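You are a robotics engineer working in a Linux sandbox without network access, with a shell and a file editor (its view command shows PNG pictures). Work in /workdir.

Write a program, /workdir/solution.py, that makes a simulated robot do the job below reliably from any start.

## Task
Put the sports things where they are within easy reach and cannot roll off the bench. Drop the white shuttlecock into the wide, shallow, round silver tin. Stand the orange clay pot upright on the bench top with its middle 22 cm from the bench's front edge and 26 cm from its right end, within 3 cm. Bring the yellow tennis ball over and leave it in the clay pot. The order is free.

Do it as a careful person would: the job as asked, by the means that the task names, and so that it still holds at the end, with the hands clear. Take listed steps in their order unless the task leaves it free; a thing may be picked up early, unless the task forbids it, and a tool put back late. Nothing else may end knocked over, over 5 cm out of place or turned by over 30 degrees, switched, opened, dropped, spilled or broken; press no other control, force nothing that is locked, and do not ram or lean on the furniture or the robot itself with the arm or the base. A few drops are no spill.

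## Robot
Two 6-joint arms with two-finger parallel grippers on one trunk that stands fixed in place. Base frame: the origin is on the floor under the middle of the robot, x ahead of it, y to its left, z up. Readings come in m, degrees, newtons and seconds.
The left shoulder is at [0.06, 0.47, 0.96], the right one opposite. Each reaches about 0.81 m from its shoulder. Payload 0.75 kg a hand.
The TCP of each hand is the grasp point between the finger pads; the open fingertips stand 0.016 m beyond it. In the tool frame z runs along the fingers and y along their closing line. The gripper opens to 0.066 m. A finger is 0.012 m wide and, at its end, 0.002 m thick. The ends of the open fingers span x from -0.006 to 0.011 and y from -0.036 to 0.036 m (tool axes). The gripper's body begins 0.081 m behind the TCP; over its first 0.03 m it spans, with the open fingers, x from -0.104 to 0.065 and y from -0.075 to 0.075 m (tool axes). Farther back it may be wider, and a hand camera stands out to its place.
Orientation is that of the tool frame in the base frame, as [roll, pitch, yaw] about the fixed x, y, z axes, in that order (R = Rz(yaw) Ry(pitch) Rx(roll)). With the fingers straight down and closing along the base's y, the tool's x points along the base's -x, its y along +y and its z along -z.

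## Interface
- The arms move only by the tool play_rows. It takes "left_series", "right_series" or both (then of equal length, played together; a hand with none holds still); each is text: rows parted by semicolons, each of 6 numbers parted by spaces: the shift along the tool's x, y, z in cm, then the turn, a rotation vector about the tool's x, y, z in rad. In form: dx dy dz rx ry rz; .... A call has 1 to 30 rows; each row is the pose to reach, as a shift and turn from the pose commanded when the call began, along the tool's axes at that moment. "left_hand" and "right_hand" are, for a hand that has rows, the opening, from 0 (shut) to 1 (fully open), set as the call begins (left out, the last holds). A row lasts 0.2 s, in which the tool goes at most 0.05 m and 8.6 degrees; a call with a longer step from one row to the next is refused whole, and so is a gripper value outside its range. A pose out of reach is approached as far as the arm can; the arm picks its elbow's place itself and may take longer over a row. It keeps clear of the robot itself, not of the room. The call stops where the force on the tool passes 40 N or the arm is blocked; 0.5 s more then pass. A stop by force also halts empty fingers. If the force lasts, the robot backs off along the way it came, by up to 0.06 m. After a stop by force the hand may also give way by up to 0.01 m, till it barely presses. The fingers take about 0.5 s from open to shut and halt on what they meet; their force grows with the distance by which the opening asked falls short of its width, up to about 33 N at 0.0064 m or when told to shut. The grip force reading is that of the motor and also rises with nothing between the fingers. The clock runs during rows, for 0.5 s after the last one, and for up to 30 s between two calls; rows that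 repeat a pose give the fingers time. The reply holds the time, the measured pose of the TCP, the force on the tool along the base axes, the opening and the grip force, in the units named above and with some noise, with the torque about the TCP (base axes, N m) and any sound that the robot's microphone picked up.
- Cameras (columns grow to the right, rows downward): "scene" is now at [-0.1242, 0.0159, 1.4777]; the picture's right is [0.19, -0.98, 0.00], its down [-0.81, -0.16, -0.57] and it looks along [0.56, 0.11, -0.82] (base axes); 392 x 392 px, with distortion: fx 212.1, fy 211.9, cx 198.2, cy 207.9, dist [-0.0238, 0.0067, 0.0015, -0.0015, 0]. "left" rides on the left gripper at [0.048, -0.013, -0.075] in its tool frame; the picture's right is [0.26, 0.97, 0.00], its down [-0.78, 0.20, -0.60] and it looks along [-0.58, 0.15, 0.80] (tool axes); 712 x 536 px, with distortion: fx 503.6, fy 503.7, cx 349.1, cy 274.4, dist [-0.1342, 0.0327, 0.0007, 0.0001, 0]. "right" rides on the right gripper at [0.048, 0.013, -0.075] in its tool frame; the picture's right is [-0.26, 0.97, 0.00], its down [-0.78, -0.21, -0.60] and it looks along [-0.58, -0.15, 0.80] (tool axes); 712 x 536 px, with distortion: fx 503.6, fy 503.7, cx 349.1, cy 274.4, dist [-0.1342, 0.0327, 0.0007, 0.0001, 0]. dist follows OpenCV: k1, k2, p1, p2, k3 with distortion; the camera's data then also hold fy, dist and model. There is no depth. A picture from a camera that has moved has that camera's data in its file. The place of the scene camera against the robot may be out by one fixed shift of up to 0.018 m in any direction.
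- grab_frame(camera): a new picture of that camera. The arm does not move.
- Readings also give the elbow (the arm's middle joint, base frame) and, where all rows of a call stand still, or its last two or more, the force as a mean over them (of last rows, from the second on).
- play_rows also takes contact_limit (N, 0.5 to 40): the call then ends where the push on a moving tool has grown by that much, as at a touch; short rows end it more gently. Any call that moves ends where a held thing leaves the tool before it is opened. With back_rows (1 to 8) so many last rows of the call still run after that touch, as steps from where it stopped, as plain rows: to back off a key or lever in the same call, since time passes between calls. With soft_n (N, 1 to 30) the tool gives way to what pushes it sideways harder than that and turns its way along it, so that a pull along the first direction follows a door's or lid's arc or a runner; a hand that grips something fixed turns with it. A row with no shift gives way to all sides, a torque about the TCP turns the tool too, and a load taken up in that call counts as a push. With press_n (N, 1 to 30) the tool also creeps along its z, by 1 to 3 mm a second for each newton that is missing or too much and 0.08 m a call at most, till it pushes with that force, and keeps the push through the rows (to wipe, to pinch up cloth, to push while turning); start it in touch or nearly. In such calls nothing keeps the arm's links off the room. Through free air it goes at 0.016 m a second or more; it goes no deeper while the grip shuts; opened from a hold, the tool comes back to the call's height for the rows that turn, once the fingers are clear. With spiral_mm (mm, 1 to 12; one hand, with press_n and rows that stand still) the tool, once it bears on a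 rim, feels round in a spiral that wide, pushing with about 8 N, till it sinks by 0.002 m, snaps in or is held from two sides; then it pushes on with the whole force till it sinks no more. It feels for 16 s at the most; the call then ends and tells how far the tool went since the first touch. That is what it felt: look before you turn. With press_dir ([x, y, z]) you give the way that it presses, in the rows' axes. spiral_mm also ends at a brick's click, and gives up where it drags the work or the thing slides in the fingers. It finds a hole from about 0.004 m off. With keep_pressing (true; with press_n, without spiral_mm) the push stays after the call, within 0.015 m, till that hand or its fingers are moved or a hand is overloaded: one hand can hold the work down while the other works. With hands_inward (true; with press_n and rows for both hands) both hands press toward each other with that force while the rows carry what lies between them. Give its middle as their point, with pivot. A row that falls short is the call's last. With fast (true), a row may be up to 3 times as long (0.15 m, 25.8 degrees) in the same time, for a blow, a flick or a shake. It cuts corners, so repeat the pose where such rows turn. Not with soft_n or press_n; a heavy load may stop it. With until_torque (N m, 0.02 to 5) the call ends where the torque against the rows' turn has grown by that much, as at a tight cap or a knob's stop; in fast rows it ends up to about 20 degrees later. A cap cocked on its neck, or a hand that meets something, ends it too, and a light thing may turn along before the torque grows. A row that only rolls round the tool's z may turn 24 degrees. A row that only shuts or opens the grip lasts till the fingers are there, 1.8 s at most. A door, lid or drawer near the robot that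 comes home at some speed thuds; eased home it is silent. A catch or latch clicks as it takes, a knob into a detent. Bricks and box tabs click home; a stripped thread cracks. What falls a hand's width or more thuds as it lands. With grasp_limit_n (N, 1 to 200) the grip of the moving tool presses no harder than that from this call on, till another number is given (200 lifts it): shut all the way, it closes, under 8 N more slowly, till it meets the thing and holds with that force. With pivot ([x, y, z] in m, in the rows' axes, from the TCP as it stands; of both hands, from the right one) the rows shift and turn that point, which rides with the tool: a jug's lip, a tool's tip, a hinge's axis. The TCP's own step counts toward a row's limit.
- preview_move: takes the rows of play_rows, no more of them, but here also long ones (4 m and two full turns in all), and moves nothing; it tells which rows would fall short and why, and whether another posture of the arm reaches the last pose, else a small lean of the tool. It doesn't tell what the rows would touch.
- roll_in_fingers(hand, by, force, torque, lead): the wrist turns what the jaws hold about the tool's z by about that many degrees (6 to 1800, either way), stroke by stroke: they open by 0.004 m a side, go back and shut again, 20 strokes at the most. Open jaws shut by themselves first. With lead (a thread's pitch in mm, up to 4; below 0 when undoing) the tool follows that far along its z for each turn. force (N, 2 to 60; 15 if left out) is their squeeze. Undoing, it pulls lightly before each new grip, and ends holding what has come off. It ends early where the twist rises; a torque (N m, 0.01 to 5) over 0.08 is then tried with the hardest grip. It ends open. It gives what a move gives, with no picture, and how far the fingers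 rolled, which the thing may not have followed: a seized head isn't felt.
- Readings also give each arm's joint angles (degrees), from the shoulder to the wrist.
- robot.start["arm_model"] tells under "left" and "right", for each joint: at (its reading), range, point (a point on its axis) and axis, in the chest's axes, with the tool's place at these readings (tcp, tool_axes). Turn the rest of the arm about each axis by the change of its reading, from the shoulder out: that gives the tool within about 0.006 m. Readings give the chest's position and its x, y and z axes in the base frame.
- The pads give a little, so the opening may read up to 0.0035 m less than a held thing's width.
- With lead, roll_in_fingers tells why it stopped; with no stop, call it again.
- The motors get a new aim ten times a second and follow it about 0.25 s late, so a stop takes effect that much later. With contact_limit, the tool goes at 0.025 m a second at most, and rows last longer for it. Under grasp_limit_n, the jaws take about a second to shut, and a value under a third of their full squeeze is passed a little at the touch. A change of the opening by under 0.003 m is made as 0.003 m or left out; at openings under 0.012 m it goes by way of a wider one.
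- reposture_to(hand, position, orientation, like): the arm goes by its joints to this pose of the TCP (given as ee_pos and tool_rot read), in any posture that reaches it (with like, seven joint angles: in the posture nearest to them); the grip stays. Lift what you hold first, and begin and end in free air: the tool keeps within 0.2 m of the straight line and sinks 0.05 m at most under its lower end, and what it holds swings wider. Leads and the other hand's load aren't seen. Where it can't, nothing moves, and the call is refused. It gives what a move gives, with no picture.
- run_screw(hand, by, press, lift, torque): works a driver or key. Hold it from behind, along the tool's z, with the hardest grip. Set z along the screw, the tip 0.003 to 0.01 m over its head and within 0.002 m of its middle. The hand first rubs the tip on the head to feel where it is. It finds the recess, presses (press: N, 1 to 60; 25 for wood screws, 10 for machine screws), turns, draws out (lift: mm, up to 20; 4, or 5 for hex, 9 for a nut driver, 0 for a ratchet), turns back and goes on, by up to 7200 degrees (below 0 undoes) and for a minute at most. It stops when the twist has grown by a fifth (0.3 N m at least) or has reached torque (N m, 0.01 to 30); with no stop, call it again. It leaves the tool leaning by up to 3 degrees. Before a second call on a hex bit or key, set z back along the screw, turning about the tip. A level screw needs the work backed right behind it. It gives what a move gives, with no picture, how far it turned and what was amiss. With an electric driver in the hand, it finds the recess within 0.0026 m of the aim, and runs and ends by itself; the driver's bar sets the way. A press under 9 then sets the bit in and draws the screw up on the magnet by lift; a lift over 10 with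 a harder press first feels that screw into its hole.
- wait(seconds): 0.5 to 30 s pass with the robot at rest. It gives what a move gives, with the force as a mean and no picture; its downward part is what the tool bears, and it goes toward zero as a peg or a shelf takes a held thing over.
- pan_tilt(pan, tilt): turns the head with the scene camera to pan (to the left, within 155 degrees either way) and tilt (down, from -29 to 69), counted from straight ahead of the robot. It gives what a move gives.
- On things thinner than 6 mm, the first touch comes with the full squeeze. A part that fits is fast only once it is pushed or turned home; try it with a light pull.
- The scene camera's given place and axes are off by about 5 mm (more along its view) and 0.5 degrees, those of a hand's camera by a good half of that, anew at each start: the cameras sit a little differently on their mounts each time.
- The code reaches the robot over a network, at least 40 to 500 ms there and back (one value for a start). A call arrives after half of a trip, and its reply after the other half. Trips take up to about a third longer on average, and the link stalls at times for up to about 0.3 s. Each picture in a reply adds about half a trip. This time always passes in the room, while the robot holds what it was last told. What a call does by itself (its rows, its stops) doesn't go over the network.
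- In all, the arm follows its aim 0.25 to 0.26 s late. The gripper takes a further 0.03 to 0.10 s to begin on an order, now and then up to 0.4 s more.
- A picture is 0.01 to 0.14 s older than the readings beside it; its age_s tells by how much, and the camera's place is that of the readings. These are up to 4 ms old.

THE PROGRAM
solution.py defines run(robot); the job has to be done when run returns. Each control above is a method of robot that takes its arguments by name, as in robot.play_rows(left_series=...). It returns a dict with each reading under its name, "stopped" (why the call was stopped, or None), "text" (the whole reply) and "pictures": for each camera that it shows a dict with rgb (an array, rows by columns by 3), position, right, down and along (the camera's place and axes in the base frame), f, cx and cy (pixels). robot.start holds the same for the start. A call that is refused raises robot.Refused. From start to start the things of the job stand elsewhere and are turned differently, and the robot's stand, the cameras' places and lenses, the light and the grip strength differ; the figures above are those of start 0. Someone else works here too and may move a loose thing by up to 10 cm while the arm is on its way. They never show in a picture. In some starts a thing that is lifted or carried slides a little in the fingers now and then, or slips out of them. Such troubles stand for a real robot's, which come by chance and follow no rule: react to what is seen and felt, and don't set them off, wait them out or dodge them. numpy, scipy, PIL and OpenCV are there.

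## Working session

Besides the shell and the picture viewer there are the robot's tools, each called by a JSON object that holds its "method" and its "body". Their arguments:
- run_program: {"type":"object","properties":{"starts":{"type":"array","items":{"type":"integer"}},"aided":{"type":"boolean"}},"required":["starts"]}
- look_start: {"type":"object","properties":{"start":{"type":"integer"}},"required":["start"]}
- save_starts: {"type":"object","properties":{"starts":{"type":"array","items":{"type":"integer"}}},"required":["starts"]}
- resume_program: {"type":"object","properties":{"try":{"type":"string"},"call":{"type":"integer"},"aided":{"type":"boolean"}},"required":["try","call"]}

Start 0 reads:
t: 0.0
left_ee_pos: [0.2573, 0.134, 1.1408]
left_tool_rot: [179.4, -0.3, 180.0]
left_ft_force: [0.2, 0.0, -0.1]
left_torque: [-0.03, 0.03, -0.01]
left_gripper_width: 0.0659
left_gripper_force: 0.1
left_joint angles: [59.6, 9.3, 0.0, 62.5, 0.0, 109.0, 59.5]
left_elbow: [0.114, 0.378, 1.2472]
right_ee_pos: [0.3003, -0.4695, 1.1582]
right_tool_rot: [179.9, -0.4, -179.8]
right_ft_force: [-0.6, -0.5, -0.4]
right_torque: [0.03, -0.02, 0.02]
right_gripper_width: 0.0659
right_gripper_force: 0.1
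right_joint angles: [0.0, -19.3, 0.0, 90.8, 0.1, 109.0, -0.2]
right_elbow: [0.0169, -0.4699, 1.2631]
chest position: [-0.0001, -0.0, 0.9599]
chest axes: [[1.0, 0.0, 0.0], [0.0, 1.0, 0.0], [0.0, 0.0, 1.0]]
head pan, tilt: [10.9, 55.1]
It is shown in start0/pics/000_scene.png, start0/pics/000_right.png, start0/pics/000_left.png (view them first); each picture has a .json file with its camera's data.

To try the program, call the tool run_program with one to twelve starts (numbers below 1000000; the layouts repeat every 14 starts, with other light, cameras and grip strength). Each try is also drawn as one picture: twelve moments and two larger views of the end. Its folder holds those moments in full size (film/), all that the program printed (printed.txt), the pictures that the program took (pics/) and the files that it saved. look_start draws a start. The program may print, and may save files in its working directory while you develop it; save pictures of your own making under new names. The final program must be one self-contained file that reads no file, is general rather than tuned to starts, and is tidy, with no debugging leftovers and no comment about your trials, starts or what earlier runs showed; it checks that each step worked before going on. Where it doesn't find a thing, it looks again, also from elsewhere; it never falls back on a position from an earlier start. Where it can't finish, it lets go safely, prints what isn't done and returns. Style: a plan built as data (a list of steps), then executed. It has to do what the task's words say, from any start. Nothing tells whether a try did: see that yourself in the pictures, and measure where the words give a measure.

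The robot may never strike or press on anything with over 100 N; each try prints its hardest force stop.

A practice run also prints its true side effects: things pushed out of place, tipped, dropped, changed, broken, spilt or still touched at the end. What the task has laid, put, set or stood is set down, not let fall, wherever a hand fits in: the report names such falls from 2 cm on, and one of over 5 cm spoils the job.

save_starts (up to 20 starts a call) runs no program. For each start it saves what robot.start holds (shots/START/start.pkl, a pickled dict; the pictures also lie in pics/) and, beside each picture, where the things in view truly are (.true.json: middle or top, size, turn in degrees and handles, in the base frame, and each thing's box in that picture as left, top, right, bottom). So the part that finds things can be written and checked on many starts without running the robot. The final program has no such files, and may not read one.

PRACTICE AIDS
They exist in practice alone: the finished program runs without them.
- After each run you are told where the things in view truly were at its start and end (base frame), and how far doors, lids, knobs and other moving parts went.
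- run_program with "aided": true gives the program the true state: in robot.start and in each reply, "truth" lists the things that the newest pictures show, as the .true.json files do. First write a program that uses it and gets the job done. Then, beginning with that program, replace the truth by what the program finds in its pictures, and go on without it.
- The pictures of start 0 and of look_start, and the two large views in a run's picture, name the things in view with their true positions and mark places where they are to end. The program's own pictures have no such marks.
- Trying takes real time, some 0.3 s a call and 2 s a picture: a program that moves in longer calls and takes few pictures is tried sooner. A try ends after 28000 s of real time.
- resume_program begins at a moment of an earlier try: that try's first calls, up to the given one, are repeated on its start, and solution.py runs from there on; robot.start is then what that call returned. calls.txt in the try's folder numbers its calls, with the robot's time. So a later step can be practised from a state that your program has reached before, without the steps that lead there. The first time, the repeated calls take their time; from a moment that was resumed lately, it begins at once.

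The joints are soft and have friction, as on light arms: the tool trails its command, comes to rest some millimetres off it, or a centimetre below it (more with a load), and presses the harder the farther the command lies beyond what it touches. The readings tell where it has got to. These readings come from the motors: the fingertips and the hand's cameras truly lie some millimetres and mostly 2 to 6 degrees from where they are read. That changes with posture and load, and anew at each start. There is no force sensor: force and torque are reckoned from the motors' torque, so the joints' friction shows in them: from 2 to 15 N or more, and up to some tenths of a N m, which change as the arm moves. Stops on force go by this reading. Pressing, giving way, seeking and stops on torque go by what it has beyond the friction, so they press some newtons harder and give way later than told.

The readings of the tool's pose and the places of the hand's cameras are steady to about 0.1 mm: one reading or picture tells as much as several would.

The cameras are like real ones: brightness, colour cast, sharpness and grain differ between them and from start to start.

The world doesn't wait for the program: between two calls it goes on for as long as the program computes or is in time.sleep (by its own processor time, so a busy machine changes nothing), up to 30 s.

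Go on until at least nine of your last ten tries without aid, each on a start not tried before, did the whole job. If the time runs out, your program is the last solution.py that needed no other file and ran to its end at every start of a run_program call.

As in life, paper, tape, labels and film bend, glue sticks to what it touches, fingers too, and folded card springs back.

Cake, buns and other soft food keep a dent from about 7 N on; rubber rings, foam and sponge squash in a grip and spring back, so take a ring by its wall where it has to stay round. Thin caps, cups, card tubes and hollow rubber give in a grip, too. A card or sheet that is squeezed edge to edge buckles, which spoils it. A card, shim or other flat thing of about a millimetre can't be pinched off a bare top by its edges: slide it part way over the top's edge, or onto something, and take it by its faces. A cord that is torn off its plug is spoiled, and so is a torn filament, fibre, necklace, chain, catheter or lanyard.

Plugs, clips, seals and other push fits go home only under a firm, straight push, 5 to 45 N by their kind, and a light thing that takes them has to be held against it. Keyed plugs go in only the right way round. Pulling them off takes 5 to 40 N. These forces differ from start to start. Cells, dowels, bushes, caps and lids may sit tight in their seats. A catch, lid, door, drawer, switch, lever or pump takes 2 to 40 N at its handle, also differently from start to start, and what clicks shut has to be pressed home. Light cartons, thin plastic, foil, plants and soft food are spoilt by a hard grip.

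```bash
cd /workdir; ls -laR . | head -50; cat start0/pics/*.json; nproc; python3 -V; python3 -c "import cv2, scipy, numpy; print(cv2.__version__, scipy.__version__, numpy.__version__)"
```

```text
.:
total 16
drwxr-xr-x  4 agent agent 4096 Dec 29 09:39 .
drwxr-xr-x 22 root  root  4096 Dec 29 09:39 ..
drwxr-xr-x  2 agent agent 4096 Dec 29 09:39 pics
drwxr-xr-x  3 agent agent 4096 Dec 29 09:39 start0

./pics:
total 8
drwxr-xr-x 2 agent agent 4096 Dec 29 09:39 .
drwxr-xr-x 4 agent agent 4096 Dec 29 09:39 ..

./start0:
total 12
drwxr-xr-x 3 agent agent 4096 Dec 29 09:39 .
drwxr-xr-x 4 agent agent 4096 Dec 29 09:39 ..
drwxr-xr-x 2 agent agent 4096 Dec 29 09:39 pics

./start0/pics:
total 1176
drwxr-xr-x 2 agent agent   4096 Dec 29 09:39 .
drwxr-xr-x 3 agent agent   4096 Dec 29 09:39 ..
-rw-r--r-- 1 agent agent    275 Jan  1  1970 000_left.json
-rw-r--r-- 1 agent agent 413859 Jan  1  1970 000_left.png
-rw-r--r-- 1 agent agent    276 Jan  1  1970 000_right.json
-rw-r--r-- 1 agent agent 531272 Jan  1  1970 000_right.png
-rw-r--r-- 1 agent agent    278 Jan  1  1970 000_scene.json
-rw-r--r-- 1 agent agent 231424 Jan  1  1970 000_scene.png
{"position": [0.2094, 0.1203, 1.2154], "right": [-0.2547, 0.9669, 0.013], "down": [0.7802, 0.1976, 0.5936], "along": [0.5713, 0.1615, -0.8047], "f": 503.6, "cx": 349.1, "cy": 274.4, "fy": 503.7, "dist": [-0.1342, 0.0327, 0.0007, 0.0001, 0], "model": "radial", "age_s": 0.047}{"position": [0.2534, -0.4572, 1.234], "right": [0.2533, 0.9674, -0.0007], "down": [0.7816, -0.2042, 0.5894], "along": [0.57, -0.1499, -0.8079], "f": 503.6, "cx": 349.1, "cy": 274.4, "fy": 503.7, "dist": [-0.1342, 0.0327, 0.0007, 0.0001, 0], "model": "radial", "age_s": 0.024}{"position": [-0.1242, 0.0159, 1.4777], "right": [0.1893, -0.9819, 0.0], "down": [-0.8057, -0.1554, -0.5715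], "along": [0.5612, 0.1082, -0.8206], "f": 212.1, "cx": 198.2, "cy": 207.9, "fy": 211.9, "dist": [-0.0238, 0.0067, 0.0015, -0.0015, 0], "model": "radial", "age_s": 0.044}2
Python 3.13.15
4.12.0 1.16.1 2.3.5
```

View /workdir/start0/pics/000_scene.png

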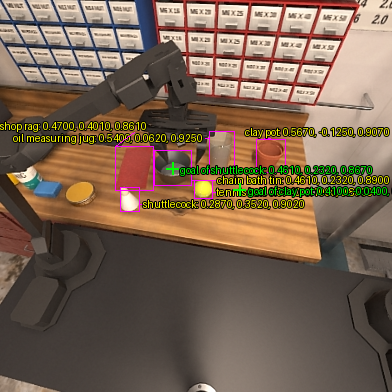

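View /workdir/start0/pics/000_right.png

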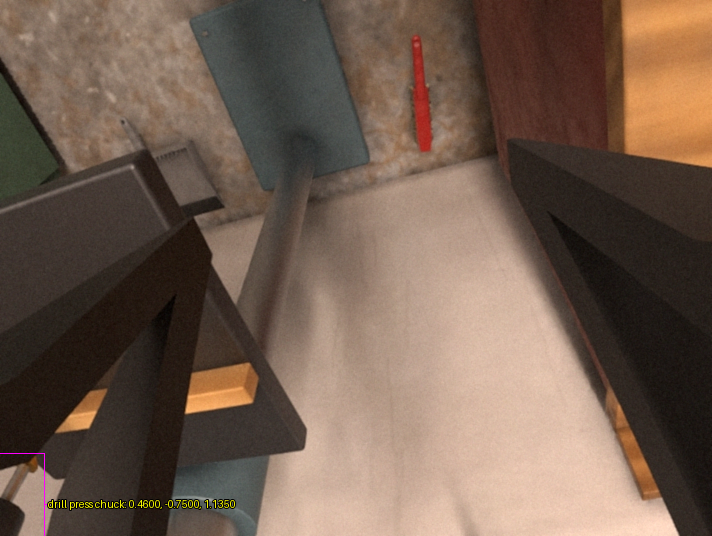

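View /workdir/start0/pics/000_left.png

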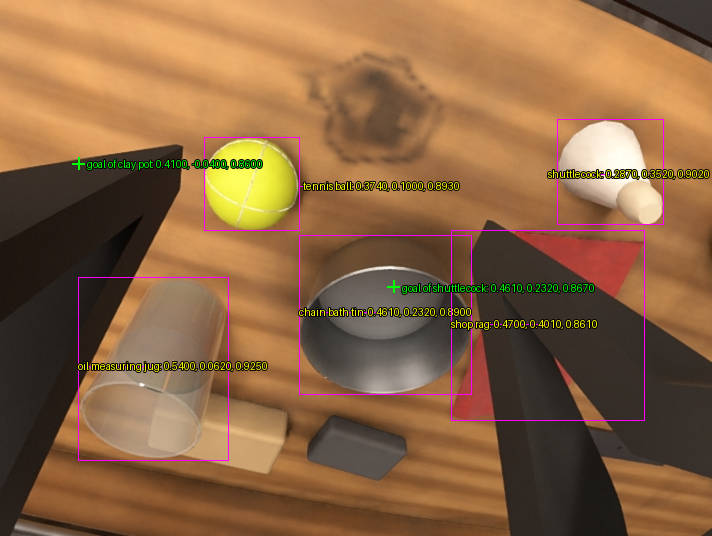

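{"method": "save_starts", "body": {"starts": [0,1,2,3,4,5,6,7,8,9,10,11,12,13]}}

```text
shots/0: start.pkl, pics/000_scene.true.json, pics/000_right.true.json, pics/000_left.true.json
shots/1: start.pkl, pics/000_scene.true.json, pics/000_right.true.json, pics/000_left.true.json
shots/2: start.pkl, pics/000_scene.true.json, pics/000_right.true.json, pics/000_left.true.json
shots/3: start.pkl, pics/000_scene.true.json, pics/000_right.true.json, pics/000_left.true.json
shots/4: start.pkl, pics/000_scene.true.json, pics/000_right.true.json, pics/000_left.true.json
shots/5: start.pkl, pics/000_scene.true.json, pics/000_right.true.json, pics/000_left.true.json
shots/6: start.pkl, pics/000_scene.true.json, pics/000_right.true.json, pics/000_left.true.json
shots/7: start.pkl, pics/000_scene.true.json, pics/000_right.true.json, pics/000_left.true.json
shots/8: start.pkl, pics/000_scene.true.json, pics/000_right.true.json, pics/000_left.true.json
shots/9: start.pkl, pics/000_scene.true.json, pics/000_right.true.json, pics/000_left.true.json
shots/10: start.pkl, pics/000_scene.true.json, pics/000_right.true.json, pics/000_left.true.json
shots/11: start.pkl, pics/000_scene.true.json, pics/000_right.true.json, pics/000_left.true.json
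shots/12: start.pkl, pics/000_scene.true.json, pics/000_right.true.json, pics/000_left.true.json
shots/13: start.pkl, pics/000_scene.true.json, pics/000_right.true.json, pics/000_left.true.json
```

```bash
cd /workdir; ls shots/0 shots/0/pics; cat shots/0/pics/000_scene.true.json; echo; python3 -c "
import pickle, numpy as np
s=pickle.load(open('shots/0/start.pkl','rb'))
for k,v in s.items():
    if k=='pictures':
        for c,p in v.items(): print(c,{a:(b.shape if a=='rgb' else b) for a,b in p.items()})
    else: print(k,repr(v))
"
```

```text
shots/0:
pics
start.pkl

shots/0/pics:
000_left.json
000_left.png
000_left.true.json
000_right.json
000_right.png
000_right.true.json
000_scene.json
000_scene.png
000_scene.true.json
{"time_s": 0.0, "things": [{"name": "shuttlecock", "centre": [0.287, 0.352, 0.902], "size": [0.066, 0.066, 0.084], "yaw": -88.0, "tilt": 0, "foot_top_z": [0.86, 0.944], "box": [120, 187, 139, 211]}, {"name": "chain bath tin", "centre": [0.461, 0.232, 0.89], "size": [0.14, 0.136, 0.06], "yaw": -81.0, "tilt": 0, "foot_top_z": [0.86, 0.92], "box": [154, 150, 191, 185]}, {"name": "clay pot", "centre": [0.567, -0.125, 0.907], "size": [0.105, 0.102, 0.095], "yaw": -60.0, "tilt": 0, "foot_top_z": [0.86, 0.955], "box": [256, 139, 285, 172]}, {"name": "parts bench top", "top": [0.43, 0.4, 0.86], "size": [1.24, 0.4], "yaw": -90.0}, {"name": "tennis ball", "centre": [0.374, 0.1, 0.893], "size": [0.066, 0.066, 0.066], "yaw": 85.0, "tilt": 0, "foot_top_z": [0.86, 0.926], "box": [194, 180, 212, 198]}, {"name": "drill press chuck", "centre": [0.46, -0.75, 1.135], "moves": "turns", "axis": [0.0, 0.0, -1.0], "pivot": [0.46, -0.75, 1.1], "now": 0.0, "shut_open": [0.0, 360.0]}, {"name": "oil measuring jug", "centre": [0.54, 0.062, 0.925], "size": [0.092, 0.09, 0.13],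 "yaw": -90.0, "tilt": 0, "foot_top_z": [0.86, 0.99], "box": [209, 131, 234, 172]}, {"name": "shop rag", "centre": [0.47, 0.401, 0.861], "corners": [[0.601, 0.366, 0.861], [0.575, 0.482, 0.861], [0.339, 0.435, 0.861], [0.365, 0.318, 0.861]], "top_z": 0.869, "own_corners": [[0.339, 0.435, 0.861], [0.34, 0.433, 0.863], [0.575, 0.48, 0.863], [0.575, 0.482, 0.861]], "lies_open": 0.52, "box": [115, 146, 153, 190]}]}
stopped None
text 't: 0.0\nleft_ee_pos: [0.2573, 0.134, 1.1408]\nleft_tool_rot: [179.4, -0.3, 180.0]\nleft_ft_force: [0.2, 0.0, -0.1]\nleft_torque: [-0.03, 0.03, -0.01]\nleft_gripper_width: 0.0659\nleft_gripper_force: 0.1\nleft_joint angles: [59.6, 9.3, 0.0, 62.5, 0.0, 109.0, 59.5]\nleft_elbow: [0.114, 0.378, 1.2472]\nright_ee_pos: [0.3003, -0.4695, 1.1582]\nright_tool_rot: [179.9, -0.4, -179.8]\nright_ft_force: [-0.6, -0.5, -0.4]\nright_torque: [0.03, -0.02, 0.02]\nright_gripper_width: 0.0659\nright_gripper_force: 0.1\nright_joint angles: [0.0, -19.3, 0.0, 90.8, 0.1, 109.0, -0.2]\nright_elbow: [0.0169, -0.4699, 1.2631]\nchest position: [-0.0001, -0.0, 0.9599]\nchest axes: [[1.0, 0.0, 0.0], [0.0, 1.0, 0.0], [0.0, 0.0, 1.0]]\nhead pan, tilt: [10.9, 55.1]'
t 0.0
left_ee_pos [0.2573, 0.134, 1.1408]
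left_tool_rot [179.4, -0.3, 180.0]
left_ft_force [0.2, 0.0, -0.1]
left_torque [-0.03, 0.03, -0.01]
left_gripper_width 0.0659
left_gripper_force 0.1
left_joint angles [59.6, 9.3, 0.0, 62.5, 0.0, 109.0, 59.5]
left_elbow [0.114, 0.378, 1.2472]
right_ee_pos [0.3003, -0.4695, 1.1582]
right_tool_rot [179.9, -0.4, -179.8]
right_ft_force [-0.6, -0.5, -0.4]
right_torque [0.03, -0.02, 0.02]
right_gripper_width 0.0659
right_gripper_force 0.1
right_joint angles [0.0, -19.3, 0.0, 90.8, 0.1, 109.0, -0.2]
right_elbow [0.0169, -0.4699, 1.2631]
chest position [-0.0001, -0.0, 0.9599]
chest axes [[1.0, 0.0, 0.0], [0.0, 1.0, 0.0], [0.0, 0.0, 1.0]]
head pan, tilt [10.9, 55.1]
scene {'position': array([-0.1242,  0.0159,  1.4777]), 'right': array([ 0.1893, -0.9819,  0.    ]), 'down': array([-0.8057, -0.1554, -0.5715]), 'along': array([ 0.5612,  0.1082, -0.8206]), 'f': 212.1, 'cx': 198.2, 'cy': 207.9, 'fy': 211.9, 'dist': array([-0.0238,  0.0067,  0.0015, -0.0015,  0.    ]), 'model': 'radial', 'age_s': 0.044, 'rgb': (392, 392, 3)}
right {'position': array([ 0.2534, -0.4572,  1.234 ]), 'right': array([ 2.533e-01,  9.674e-01, -7.000e-04]), 'down': array([ 0.7816, -0.2042,  0.5894]), 'along': array([ 0.57  , -0.1499, -0.8079]), 'f': 503.6, 'cx': 349.1, 'cy': 274.4, 'fy': 503.7, 'dist': array([-1.342e-01,  3.270e-02,  7.000e-04,  1.000e-04,  0.000e+00]), 'model': 'radial', 'age_s': 0.024, 'rgb': (536, 712, 3)}
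left {'position': array([0.2094, 0.1203, 1.2154]), 'right': array([-0.2547,  0.9669,  0.013 ]), 'down': array([0.7802, 0.1976, 0.5936]), 'along': array([ 0.5713,  0.1615, -0.8047]), 'f': 503.6, 'cx': 349.1, 'cy': 274.4, 'fy': 503.7, 'dist': array([-1.342e-01,  3.270e-02,  7.000e-04,  1.000e-04,  0.000e+00]), 'model': 'radial', 'age_s': 0.047, 'rgb': (536, 712, 3)}
arm_model {'left': {'at': [59.56, 9.26, 0.0, 62.47, 0.02, 108.99, 59.47], 'range': [[-175.0, 175.0], [-104.0, 70.0], [0.0, 0.0], [2.0, 178.0], [-175.0, 175.0], [-105.0, 126.0], [-175.0, 175.0]], 'point': [[0.06, 0.47, -0.048], [0.06, 0.47, 0.0], [0.06, 0.47, 0.0], [0.1142, 0.3777, 0.2865], [0.2105, 0.214, 0.3492], [0.2586, 0.1321, 0.3806], [0.2579, 0.1332, 0.2758]], 'axis': [[0.0, 0.0, -1.0], [0.8621, 0.5067, 0.0], [0.0, 0.0, 0.0], [0.8621, 0.5067, 0.0], [-0.4811, 0.8187, -0.3135], [0.8622, 0.5066, -0.0004], [0.0067, -0.0106, 0.9999]], 'slides': [False, False, False, False, False, False, False], 'tcp': [0.2573, 0.1342, 0.1808], 'tool_axes': [[-1.0, 0.0008, 0.0059], [0.0009, 0.9999, 0.0106], [-0.0059, 0.0106, -0.9999]]}, 'right': {'at': [0.04, -19.26, 0.0, 90.78, 0.06, 108.97, -0.17], 'range': [[-175.0, 175.0], [-104.0, 70.0], [0.0, 0.0], [2.0, 178.0], [-175.0, 175.0], [-105.0, 126.0], [-175.0, 175.0]], 'point': [[0.06, -0.47, -0.0481], [0.06, -0.47, 0.0], [0.06, -0.47, 0.0], [0.0172, -0.47, 0.3028], [0.2069, -0.4699, 0.3663], [0.3018, -0.4698, 0.398], [0.3009, -0.4697, 0.2932]], 'axis': [[0.0, 0.0, 1.0], [-0.0007, 1.0, 0.0], [0.0, 0.0, 0.0], [-0.0007, 1.0, 0.0], [0.9484, 0.0007, 0.3171], [-0.001, 1.0, 0.001], [-0.0084, 0.001, -1.0]], 'slides': [False, False, False, False, False, False, False], 'tcp': [0.3002, -0.4696, 0.1982], 'tool_axes': [[-1.0, -0.0032, 0.0076], [-0.0032, 1.0, 0.001], [-0.0076, 0.001, -1.0]]}}
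```

```bash
cd /workdir; python3 -c "
import pickle, numpy as np, cv2
ims=[]
for i in range(14):
    s=pickle.load(open(f'shots/{i}/start.pkl','rb'))
    im=s['pictures']['scene']['rgb'][:,:,::-1].copy()
    cv2.putText(im,str(i),(5,380),0,1,(0,255,0),2)
    ims.append(im)
ims+= [np.zeros_like(im)]*2
cv2.imwrite('m1.png',np.vstack([np.hstack(ims[i*4:i*4+4]) for i in range(4)]))
"
```

```text
(no output)
```

View /workdir/m1.png

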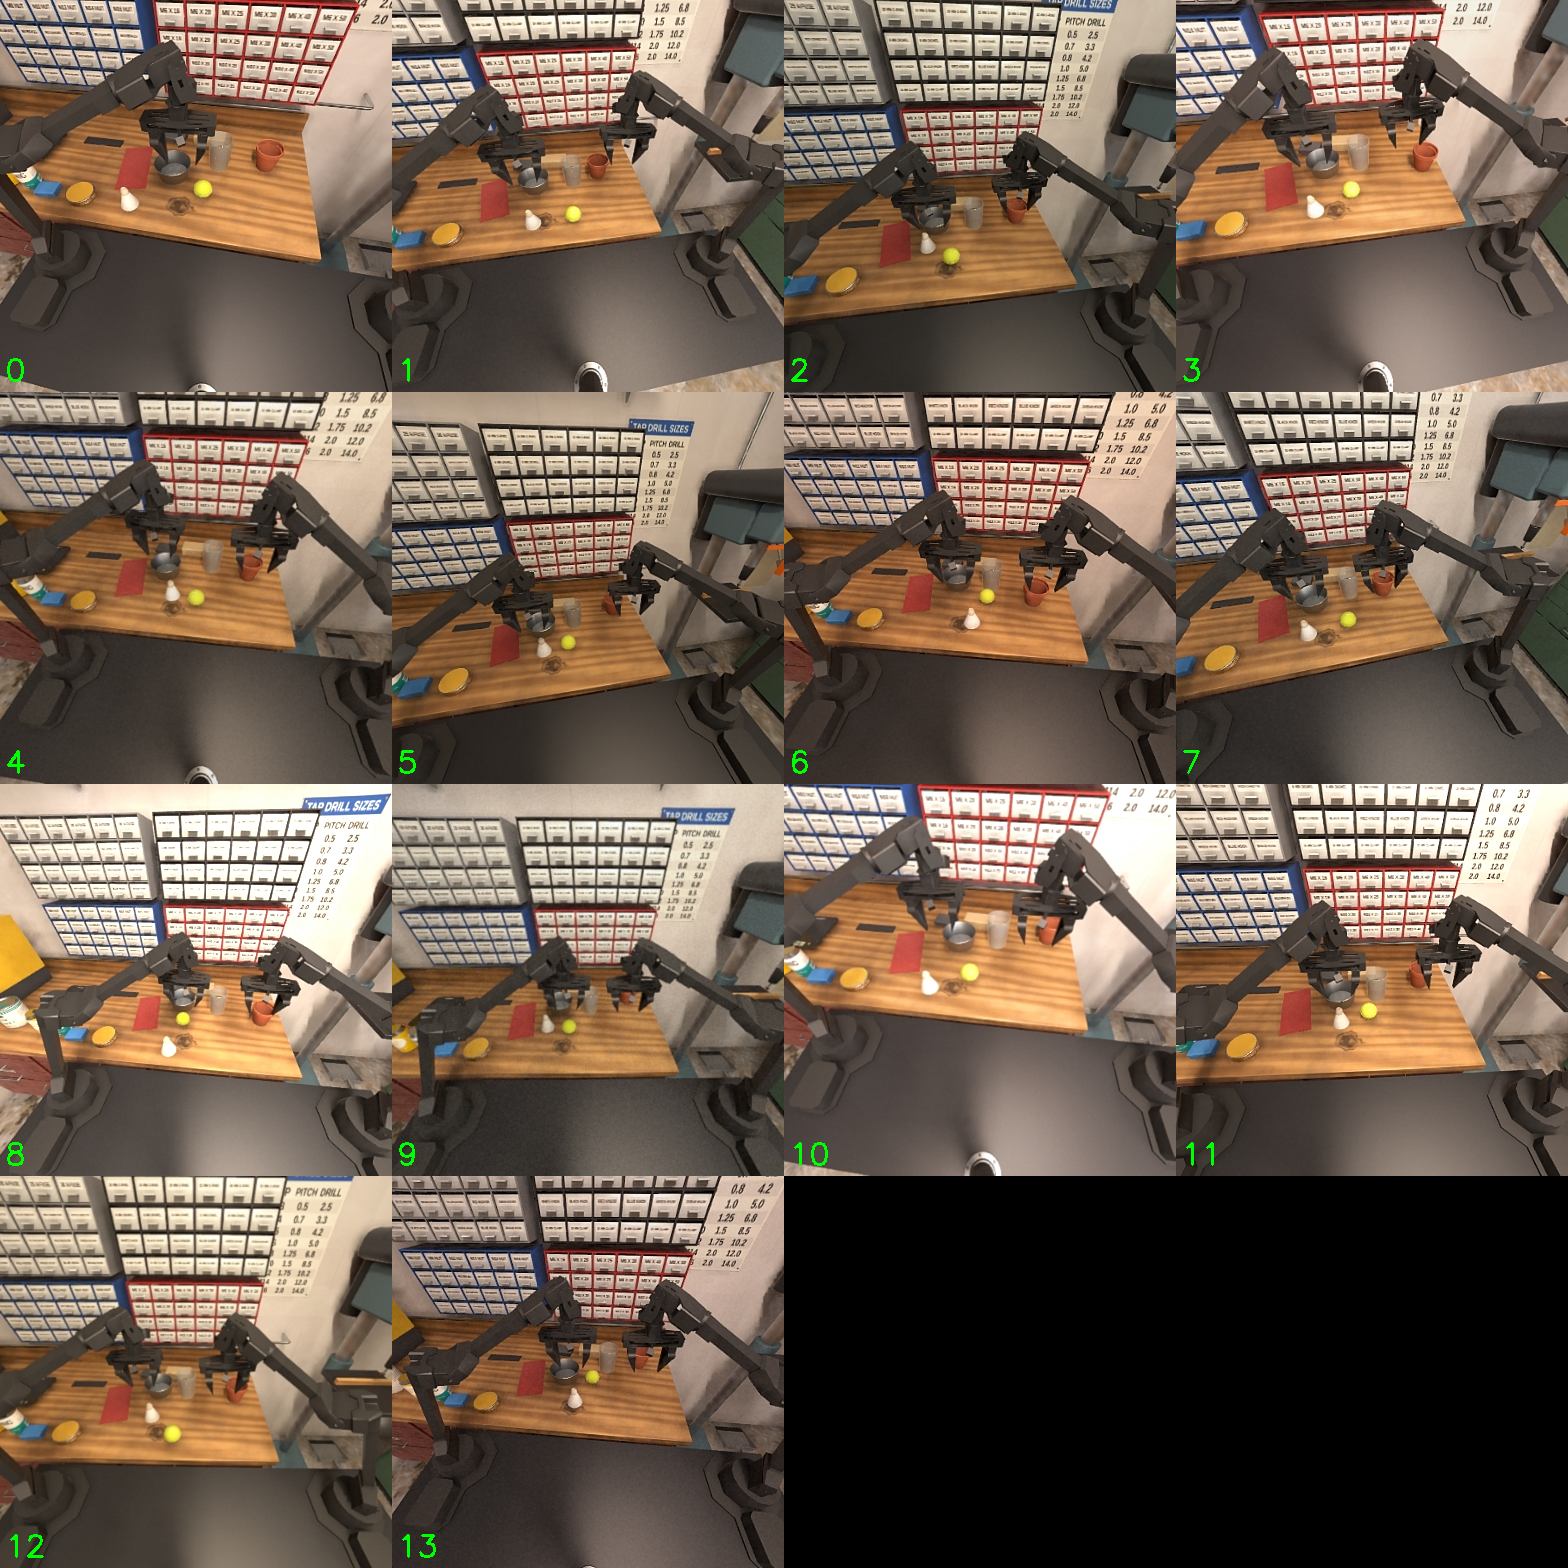

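```bash
cd /workdir; python3 -c "
import pickle, numpy as np, json
for i in range(14):
    s=pickle.load(open(f'shots/{i}/start.pkl','rb'))
    T={}
    for c in ['scene','left','right']:
        for t in json.load(open(f'shots/{i}/pics/000_{c}.true.json'))['things']: T[t['name']]=t
    print(i,'L',s['left_ee_pos'],s['left_tool_rot'],'R',s['right_ee_pos'],s['right_tool_rot'],s['head pan, tilt'],s['chest position'], s['pictures']['scene']['position'],s['pictures']['scene']['f'],s['pictures']['left']['f'])
    for n,t in T.items():
        if n in ('drill press chuck','shop rag'): continue
        print('    ',n,t.get('centre',t.get('top')),t.get('size'),t.get('yaw'),t.get('tilt'))
"
```

```text
0 L [0.2573, 0.134, 1.1408] [179.4, -0.3, 180.0] R [0.3003, -0.4695, 1.1582] [179.9, -0.4, -179.8] [10.9, 55.1] [-0.0001, -0.0, 0.9599] [-0.1242  0.0159  1.4777] 212.1 503.6
     shuttlecock [0.287, 0.352, 0.902] [0.066, 0.066, 0.084] -88.0 0
     chain bath tin [0.461, 0.232, 0.89] [0.14, 0.136, 0.06] -81.0 0
     clay pot [0.567, -0.125, 0.907] [0.105, 0.102, 0.095] -60.0 0
     parts bench top [0.43, 0.4, 0.86] [1.24, 0.4] -90.0 None
     tennis ball [0.374, 0.1, 0.893] [0.066, 0.066, 0.066] 85.0 0
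     oil measuring jug [0.54, 0.062, 0.925] [0.092, 0.09, 0.13] -90.0 0
1 L [0.2652, 0.1192, 1.1418] [179.4, -0.3, 179.9] R [0.3085, -0.1746, 1.1415] [-179.5, -0.3, 180.0] [-8.4, 52.0] [0.0001, 0.0003, 0.9601] [-0.1196 -0.013   1.4826] 176.9 503.6
     shuttlecock [0.303, 0.165, 0.902] [0.066, 0.066, 0.084] -111.0 0
     chain bath tin [0.523, 0.162, 0.89] [0.14, 0.136, 0.06] 124.0 0
     clay pot [0.56, -0.148, 0.907] [0.105, 0.102, 0.095] 0.0 0
     parts bench top [0.43, 0.35, 0.86] [1.24, 0.4] -90.0 None
     tennis ball [0.303, -0.002, 0.893] [0.066, 0.066, 0.066] -6.0 0
     oil measuring jug [0.523, -0.02, 0.925] [0.092, 0.09, 0.13] -90.0 0
2 L [0.276, 0.0911, 1.141] [179.3, -0.4, -180.0] R [0.3121, -0.1666, 1.1418] [-179.7, -0.3, -180.0] [-7.4, 39.2] [-0.0001, -0.0001, 0.9602] [-0.1056 -0.0132  1.504 ] 187.1 503.6
     shuttlecock [0.421, 0.158, 0.902] [0.066, 0.066, 0.084] -71.0 0
     chain bath tin [0.549, 0.13, 0.89] [0.14, 0.136, 0.06] 88.0 0
     clay pot [0.553, -0.257, 0.907] [0.105, 0.102, 0.095] 172.0 0
     parts bench top [0.43, 0.3, 0.86] [1.24, 0.4] -90.0 None
     tennis ball [0.341, 0.056, 0.893] [0.066, 0.066, 0.066] -94.0 0
     oil measuring jug [0.54, -0.049, 0.925] [0.092, 0.09, 0.13] -90.0 0
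     angles drawer [0.416, -0.07, 0.723] None None None
     wax tin [0.29, 0.44, 0.873] [0.104, 0.104, 0.026] -90.0 0
3 L [0.2771, 0.0878, 1.1405] [179.3, -0.3, 179.9] R [0.3109, -0.169, 1.1413] [-179.5, -0.5, -179.9] [-8.5, 55.0] [-0.0001, -0.0001, 0.9599] [-0.1236 -0.0124  1.4779] 193.6 503.6
     shuttlecock [0.317, 0.15, 0.902] [0.066, 0.066, 0.084] 18.0 0
     chain bath tin [0.537, 0.112, 0.89] [0.14, 0.136, 0.06] -119.0 0
     clay pot [0.491, -0.316, 0.907] [0.105, 0.102, 0.095] -93.0 0
     parts bench top [0.43, 0.3, 0.86] [1.24, 0.4] -90.0 None
     tennis ball [0.374, 0.007, 0.893] [0.066, 0.066, 0.066] 20.0 0
     oil measuring jug [0.54, -0.042, 0.925] [0.092, 0.09, 0.13] -90.0 0
     angles drawer [0.416, -0.07, 0.723] None None None
     wax tin [0.29, 0.44, 0.873] [0.104, 0.104, 0.026] -90.0 0
4 L [0.3063, 0.1797, 1.1421] [179.7, -0.4, 180.0] R [0.2737, -0.0956, 1.1414] [-179.4, -0.4, -179.9] [6.0, 51.9] [-0.0, 0.0001, 0.9602] [-0.119   0.0093  1.4827] 183.7 503.6
     shuttlecock [0.377, 0.187, 0.902] [0.066, 0.066, 0.084] 56.0 0
     chain bath tin [0.519, 0.241, 0.89] [0.14, 0.136, 0.06] 175.0 0
     clay pot [0.533, -0.141, 0.907] [0.105, 0.102, 0.095] -77.0 0
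     parts bench top [0.43, 0.4, 0.86] [1.24, 0.4] -90.0 None
     tennis ball [0.348, 0.079, 0.893] [0.066, 0.066, 0.066] 89.0 0
     oil measuring jug [0.57, 0.03, 0.925] [0.092, 0.09, 0.13] -90.0 0
     wax tin [0.29, 0.54, 0.873] [0.104, 0.104, 0.026] -90.0 0
5 L [0.2721, 0.1011, 1.1406] [179.4, -0.4, 180.0] R [0.2831, -0.2135, 1.1426] [-179.6, -0.3, -180.0] [-9.3, 37.2] [-0.0001, 0.0, 0.9599] [-0.1045 -0.0169  1.5074] 166.3 503.6
     shuttlecock [0.385, 0.114, 0.902] [0.066, 0.066, 0.084] 49.0 0
     chain bath tin [0.52, 0.127, 0.89] [0.14, 0.136, 0.06] -90.0 0
     clay pot [0.599, -0.262, 0.907] [0.105, 0.102, 0.095] -78.0 0
     parts bench top [0.43, 0.3, 0.86] [1.24, 0.4] -90.0 None
     tennis ball [0.39, 0.002, 0.893] [0.066, 0.066, 0.066] -24.0 0
     oil measuring jug [0.54, -0.033, 0.925] [0.092, 0.09, 0.13] -90.0 0
     wax tin [0.29, 0.44, 0.873] [0.104, 0.104, 0.026] -90.0 0
6 L [0.2674, 0.1132, 1.1418] [179.5, -0.2, -180.0] R [0.2582, -0.1319, 1.1417] [-179.5, -0.2, 180.0] [4.9, 47.6] [0.0001, -0.0001, 0.96] [-0.1136  0.0081  1.4895] 188.7 503.6
     shuttlecock [0.32, 0.081, 0.902] [0.066, 0.066, 0.084] 114.0 0
     chain bath tin [0.547, 0.177, 0.89] [0.14, 0.136, 0.06] -179.0 0
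     clay pot [0.459, -0.175, 0.907] [0.105, 0.102, 0.095] -126.0 0
     parts bench top [0.43, 0.35, 0.86] [1.24, 0.4] -90.0 None
     tennis ball [0.44, 0.029, 0.893] [0.066, 0.066, 0.066] -85.0 0
     oil measuring jug [0.54, 0.016, 0.925] [0.092, 0.09, 0.13] -90.0 0
7 L [0.2769, 0.089, 1.1414] [179.5, -0.3, 179.9] R [0.2568, -0.1347, 1.142] [-179.6, -0.2, 180.0] [-12.2, 46.0] [-0.0001, 0.0001, 0.9599] [-0.1137 -0.0203  1.4922] 181.2 503.6
     shuttlecock [0.34, 0.142, 0.902] [0.066, 0.066, 0.084] -101.0 0
     chain bath tin [0.505, 0.12, 0.89] [0.14, 0.136, 0.06] 29.0 0
     clay pot [0.519, -0.211, 0.907] [0.105, 0.102, 0.095] -81.0 0
     parts bench top [0.43, 0.3, 0.86] [1.24, 0.4] -90.0 None
     tennis ball [0.355, -0.022, 0.893] [0.066, 0.066, 0.066] -1.0 0
     oil measuring jug [0.54, -0.049, 0.925] [0.092, 0.09, 0.13] -90.0 0
     wax tin [0.29, 0.44, 0.873] [0.104, 0.104, 0.026] -90.0 0
8 L [0.2719, 0.1027, 1.1414] [179.4, -0.3, -180.0] R [0.256, -0.1368, 1.1414] [-179.5, -0.2, 179.9] [6.2, 39.8] [-0.0001, 0.0001, 0.96] [-0.1058  0.011   1.5029] 161.9 503.6
     shuttlecock [0.26, 0.186, 0.902] [0.066, 0.066, 0.084] 55.0 0
     chain bath tin [0.543, 0.17, 0.89] [0.14, 0.136, 0.06] 96.0 0
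     clay pot [0.46, -0.238, 0.907] [0.105, 0.102, 0.095] 91.0 0
     parts bench top [0.43, 0.35, 0.86] [1.24, 0.4] -90.0 None
     tennis ball [0.411, 0.147, 0.893] [0.066, 0.066, 0.066] 85.0 0
     oil measuring jug [0.519, -0.02, 0.925] [0.092, 0.09, 0.13] -90.0 0
9 L [0.2783, 0.0824, 1.141] [179.4, -0.4, 179.9] R [0.2627, -0.1229, 1.142] [-179.5, -0.2, -180.0] [-0.6, 38.4] [-0.0, -0.0001, 0.9601] [-1.0400e-01 -1.2000e-03  1.5054e+00] 164.0 503.6
     shuttlecock [0.417, 0.211, 0.902] [0.066, 0.066, 0.084] 47.0 0
     chain bath tin [0.555, 0.165, 0.89] [0.14, 0.136, 0.06] -3.0 0
     clay pot [0.615, -0.215, 0.907] [0.105, 0.102, 0.095] -49.0 0
     parts bench top [0.43, 0.35, 0.86] [1.24, 0.4] -90.0 None
     tennis ball [0.395, 0.102, 0.893] [0.066, 0.066, 0.066] 1.0 0
     oil measuring jug [0.54, 0.003, 0.925] [0.092, 0.09, 0.13] -90.0 0
10 L [0.3048, 0.1807, 1.1417] [179.6, -0.4, -180.0] R [0.2778, -0.0836, 1.1413] [-179.4, -0.3, -179.9] [6.6, 54.2] [-0.0, 0.0001, 0.96] [-0.122   0.0098  1.4792] 206.4 503.6
     shuttlecock [0.296, 0.258, 0.902] [0.066, 0.066, 0.084] -150.0 0
     chain bath tin [0.549, 0.19, 0.89] [0.14, 0.136, 0.06] -90.0 0
     clay pot [0.618, -0.191, 0.907] [0.105, 0.102, 0.095] 166.0 0
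     parts bench top [0.43, 0.4, 0.86] [1.24, 0.4] -90.0 None
     tennis ball [0.358, 0.117, 0.893] [0.066, 0.066, 0.066] 141.0 0
     oil measuring jug [0.569, 0.03, 0.925] [0.092, 0.09, 0.13] -90.0 0
11 L [0.2806, 0.0762, 1.1405] [179.3, -0.4, 179.9] R [0.2925, -0.1996, 1.1422] [-179.6, -0.3, -179.9] [-2.5, 42.8] [-0.0001, 0.0, 0.96] [-0.1083 -0.0043  1.4976] 195.7 503.6
     shuttlecock [0.393, 0.105, 0.902] [0.066, 0.066, 0.084] 149.0 0
     chain bath tin [0.52, 0.116, 0.89] [0.14, 0.136, 0.06] -90.0 0
     clay pot [0.617, -0.253, 0.907] [0.105, 0.102, 0.095] -50.0 0
     parts bench top [0.43, 0.3, 0.86] [1.24, 0.4] -90.0 None
     tennis ball [0.422, -0.007, 0.893] [0.066, 0.066, 0.066] -91.0 0
     oil measuring jug [0.54, -0.044, 0.925] [0.092, 0.09, 0.13] -90.0 0
12 L [0.3061, 0.1792, 1.1417] [179.5, -0.3, 179.9] R [0.2802, -0.0756, 1.1405] [-179.3, -0.4, -179.9] [0.3, 41.6] [0.0001, -0.0002, 0.9599] [-1.0690e-01  5.0000e-04  1.4996e+00] 176.4 503.6
     shuttlecock [0.386, 0.212, 0.902] [0.066, 0.066, 0.084] -28.0 0
     chain bath tin [0.557, 0.206, 0.89] [0.14, 0.136, 0.06] 0.0 0
     clay pot [0.511, -0.175, 0.907] [0.105, 0.102, 0.095] -91.0 0
     parts bench top [0.43, 0.4, 0.86] [1.24, 0.4] -90.0 None
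     tennis ball [0.28, 0.105, 0.893] [0.066, 0.066, 0.066] -20.0 0
     oil measuring jug [0.54, 0.064, 0.925] [0.092, 0.09, 0.13] -90.0 0
13 L [0.2746, 0.0945, 1.1409] [179.4, -0.3, -180.0] R [0.2679, -0.1113, 1.1406] [-179.3, -0.3, -179.9] [5.6, 47.4] [-0.0, 0.0001, 0.9599] [-0.1135  0.0092  1.4898] 175.5 503.6
     shuttlecock [0.335, 0.114, 0.902] [0.066, 0.066, 0.084] -49.0 0
     chain bath tin [0.483, 0.182, 0.89] [0.14, 0.136, 0.06] 91.0 0
     clay pot [0.609, -0.183, 0.907] [0.105, 0.102, 0.095] 142.0 0
     parts bench top [0.43, 0.35, 0.86] [1.24, 0.4] -90.0 None
     tennis ball [0.462, 0.048, 0.893] [0.066, 0.066, 0.066] 43.0 0
     oil measuring jug [0.566, -0.02, 0.925] [0.092, 0.09, 0.13] -90.0 0
```

```bash
cd /workdir; python3 -c "
import pickle, numpy as np, cv2
ims=[]
for i in [1,2,5,8,9,10]:
  for c in ['left','right']:
    s=pickle.load(open(f'shots/{i}/start.pkl','rb'))
    im=s['pictures'][c]['rgb'][:,:,::-1].copy()
    im=cv2.resize(im,(475,357),interpolation=cv2.INTER_AREA)
    cv2.putText(im,str(i)+c,(5,340),0,1,(0,255,0),2)
    ims.append(im)
cv2.imwrite('m1.png',np.vstack([np.hstack(ims[i*4:i*4+4]) for i in range(3)]))
"
```

```text
(no output)
```

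View /workdir/m1.png

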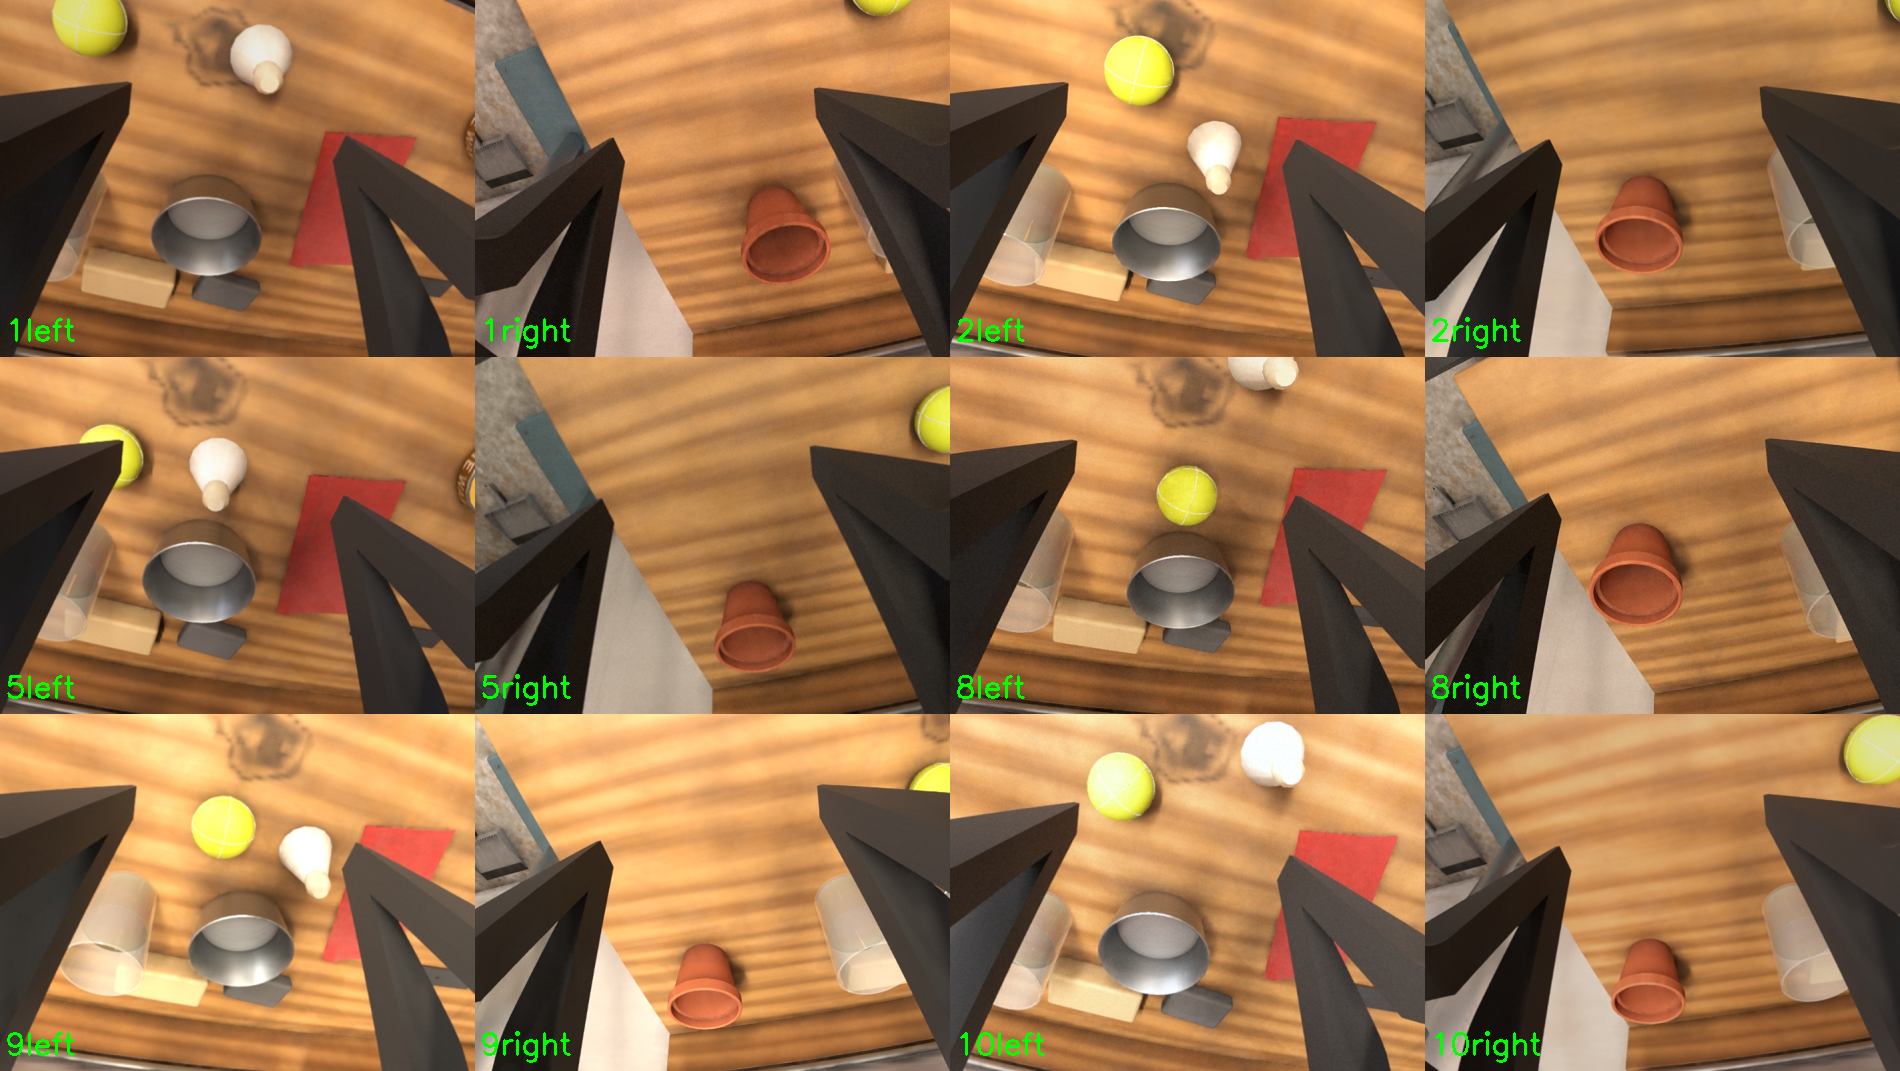

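```bash
mkdir -p /workdir/dev; cd /workdir; cat > dev/lib0.py <<'EOF'
import numpy as np, pickle, cv2, time
from scipy.spatial.transform import Rotation as Rot
SH={'left':np.array([0.06,0.47,0.96]),'right':np.array([0.06,-0.47,0.96])}
def tool(yaw,tilt,roll=0):
    "fingers lean by tilt toward heading yaw; roll about the tool z"
    return (Rot.from_euler('z',yaw,degrees=True)*Rot.from_euler('y',180-tilt,degrees=True)*Rot.from_euler('z',roll,degrees=True)).as_matrix()
class B:
    def __init__(s,robot):
        s.r=robot; s.last=robot.start; s.log=[]; s.truth={}; s.note(robot.start,'start')
    def note(s,rep,tag):
        s.last=rep
        for t in rep.get('truth',[]) or []:
            if isinstance(t,dict) and 'name' in t: s.truth[t['name']]=t
        s.log.append((tag,dict(rep)))
        return rep
    def pose(s,h):
        return np.array(s.last[h+'_ee_pos']),Rot.from_euler('xyz',s.last[h+'_tool_rot'],degrees=True).as_matrix()
    def go(s,h,p,R=None,step=0.03,hold=0,grip=None,tag='go',**kw):
        p0,R0=s.pose(h)
        if R is None: R=R0
        d=R0.T@(np.array(p)-p0); w=Rot.from_matrix(R0.T@R).as_rotvec()
        n=int(min(30-hold,max(1,np.ceil(max(np.linalg.norm(d)/step,np.linalg.norm(w)/0.11)))))
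        fr=list(np.arange(1,n+1)/n)+[1]*hold
        a={h+'_series':';'.join(' '.join('%.4f'%v for v in np.r_[d*100*f,w*f]) for f in fr)}
        if grip is not None: a[h+'_hand']=grip
        rep=s.note(s.r.play_rows(**a,**kw),tag)
        p1,R1=s.pose(h)
        print(tag,h,'t',rep['t'],'err mm',np.round((p1-p)*1000,1),'deg',np.round(Rot.from_matrix(R1@R.T).as_rotvec(degrees=True),1),'F',rep[h+'_ft_force'],'w',rep[h+'_gripper_width'],rep[h+'_gripper_force'],rep['stopped'],list(rep.get('pictures',{})))
        return rep
    def grip(s,h,g,n=3,**kw):
        p,R=s.pose(h); return s.go(h,p,R,hold=n,grip=g,tag='grip',**kw)
    def pic(s,c,tag='pic'):
        return s.note(s.r.grab_frame(camera=c),tag)
    def save(s):
        pickle.dump(s.log,open('log.pkl','wb'))
def heading(h,p):
    d=np.array(p)-SH[h]; return np.degrees(np.arctan2(d[1],d[0]))
EOF
cat dev/lib0.py > solution.py; cat >> solution.py <<'EOF'
def run(robot):
    b=B(robot)
    print(robot.start.get('truth'))
    rep=b.go('left',[0.22,0.55,1.15],tool(0,0))
    print(rep['text'], rep.keys())
    b.go('right',[0.22,-0.40,1.15],tool(0,0))
    b.note(robot.pan_tilt(pan=0,tilt=48),'pan')
    print(b.last['text'])
    b.pic('scene')
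    ball=np.array(b.truth['tennis ball']['centre'])
    R=tool(heading('right',ball),20)
    for d in (0.2,0.12,0.08,0.06):
        p=ball-R[:,2]*d
        b.go('right',p,R); b.go('right',p,R,hold=1)
        b.pic('right','hover')
    p=ball-R[:,2]*0.06
    for k in range(6):
        p=p+R[:,1]*0.001
        b.go('right',p,R,hold=1)
    b.pic('scene')
    for d in (0.03,0.02,0.01,0.0):
        b.go('right',ball-R[:,2]*d,R,step=0.005)
        b.pic('right','down')
        print(b.truth['tennis ball']['centre'])
    b.grip('right',0)
    b.pic('right','shut')
    b.go('right',ball+[0,0,0.05],R,step=0.01)
    b.pic('right','up'); b.pic('scene')
    print(b.truth['tennis ball']['centre'])
    b.save()
EOF
```

```text
(no output)
```

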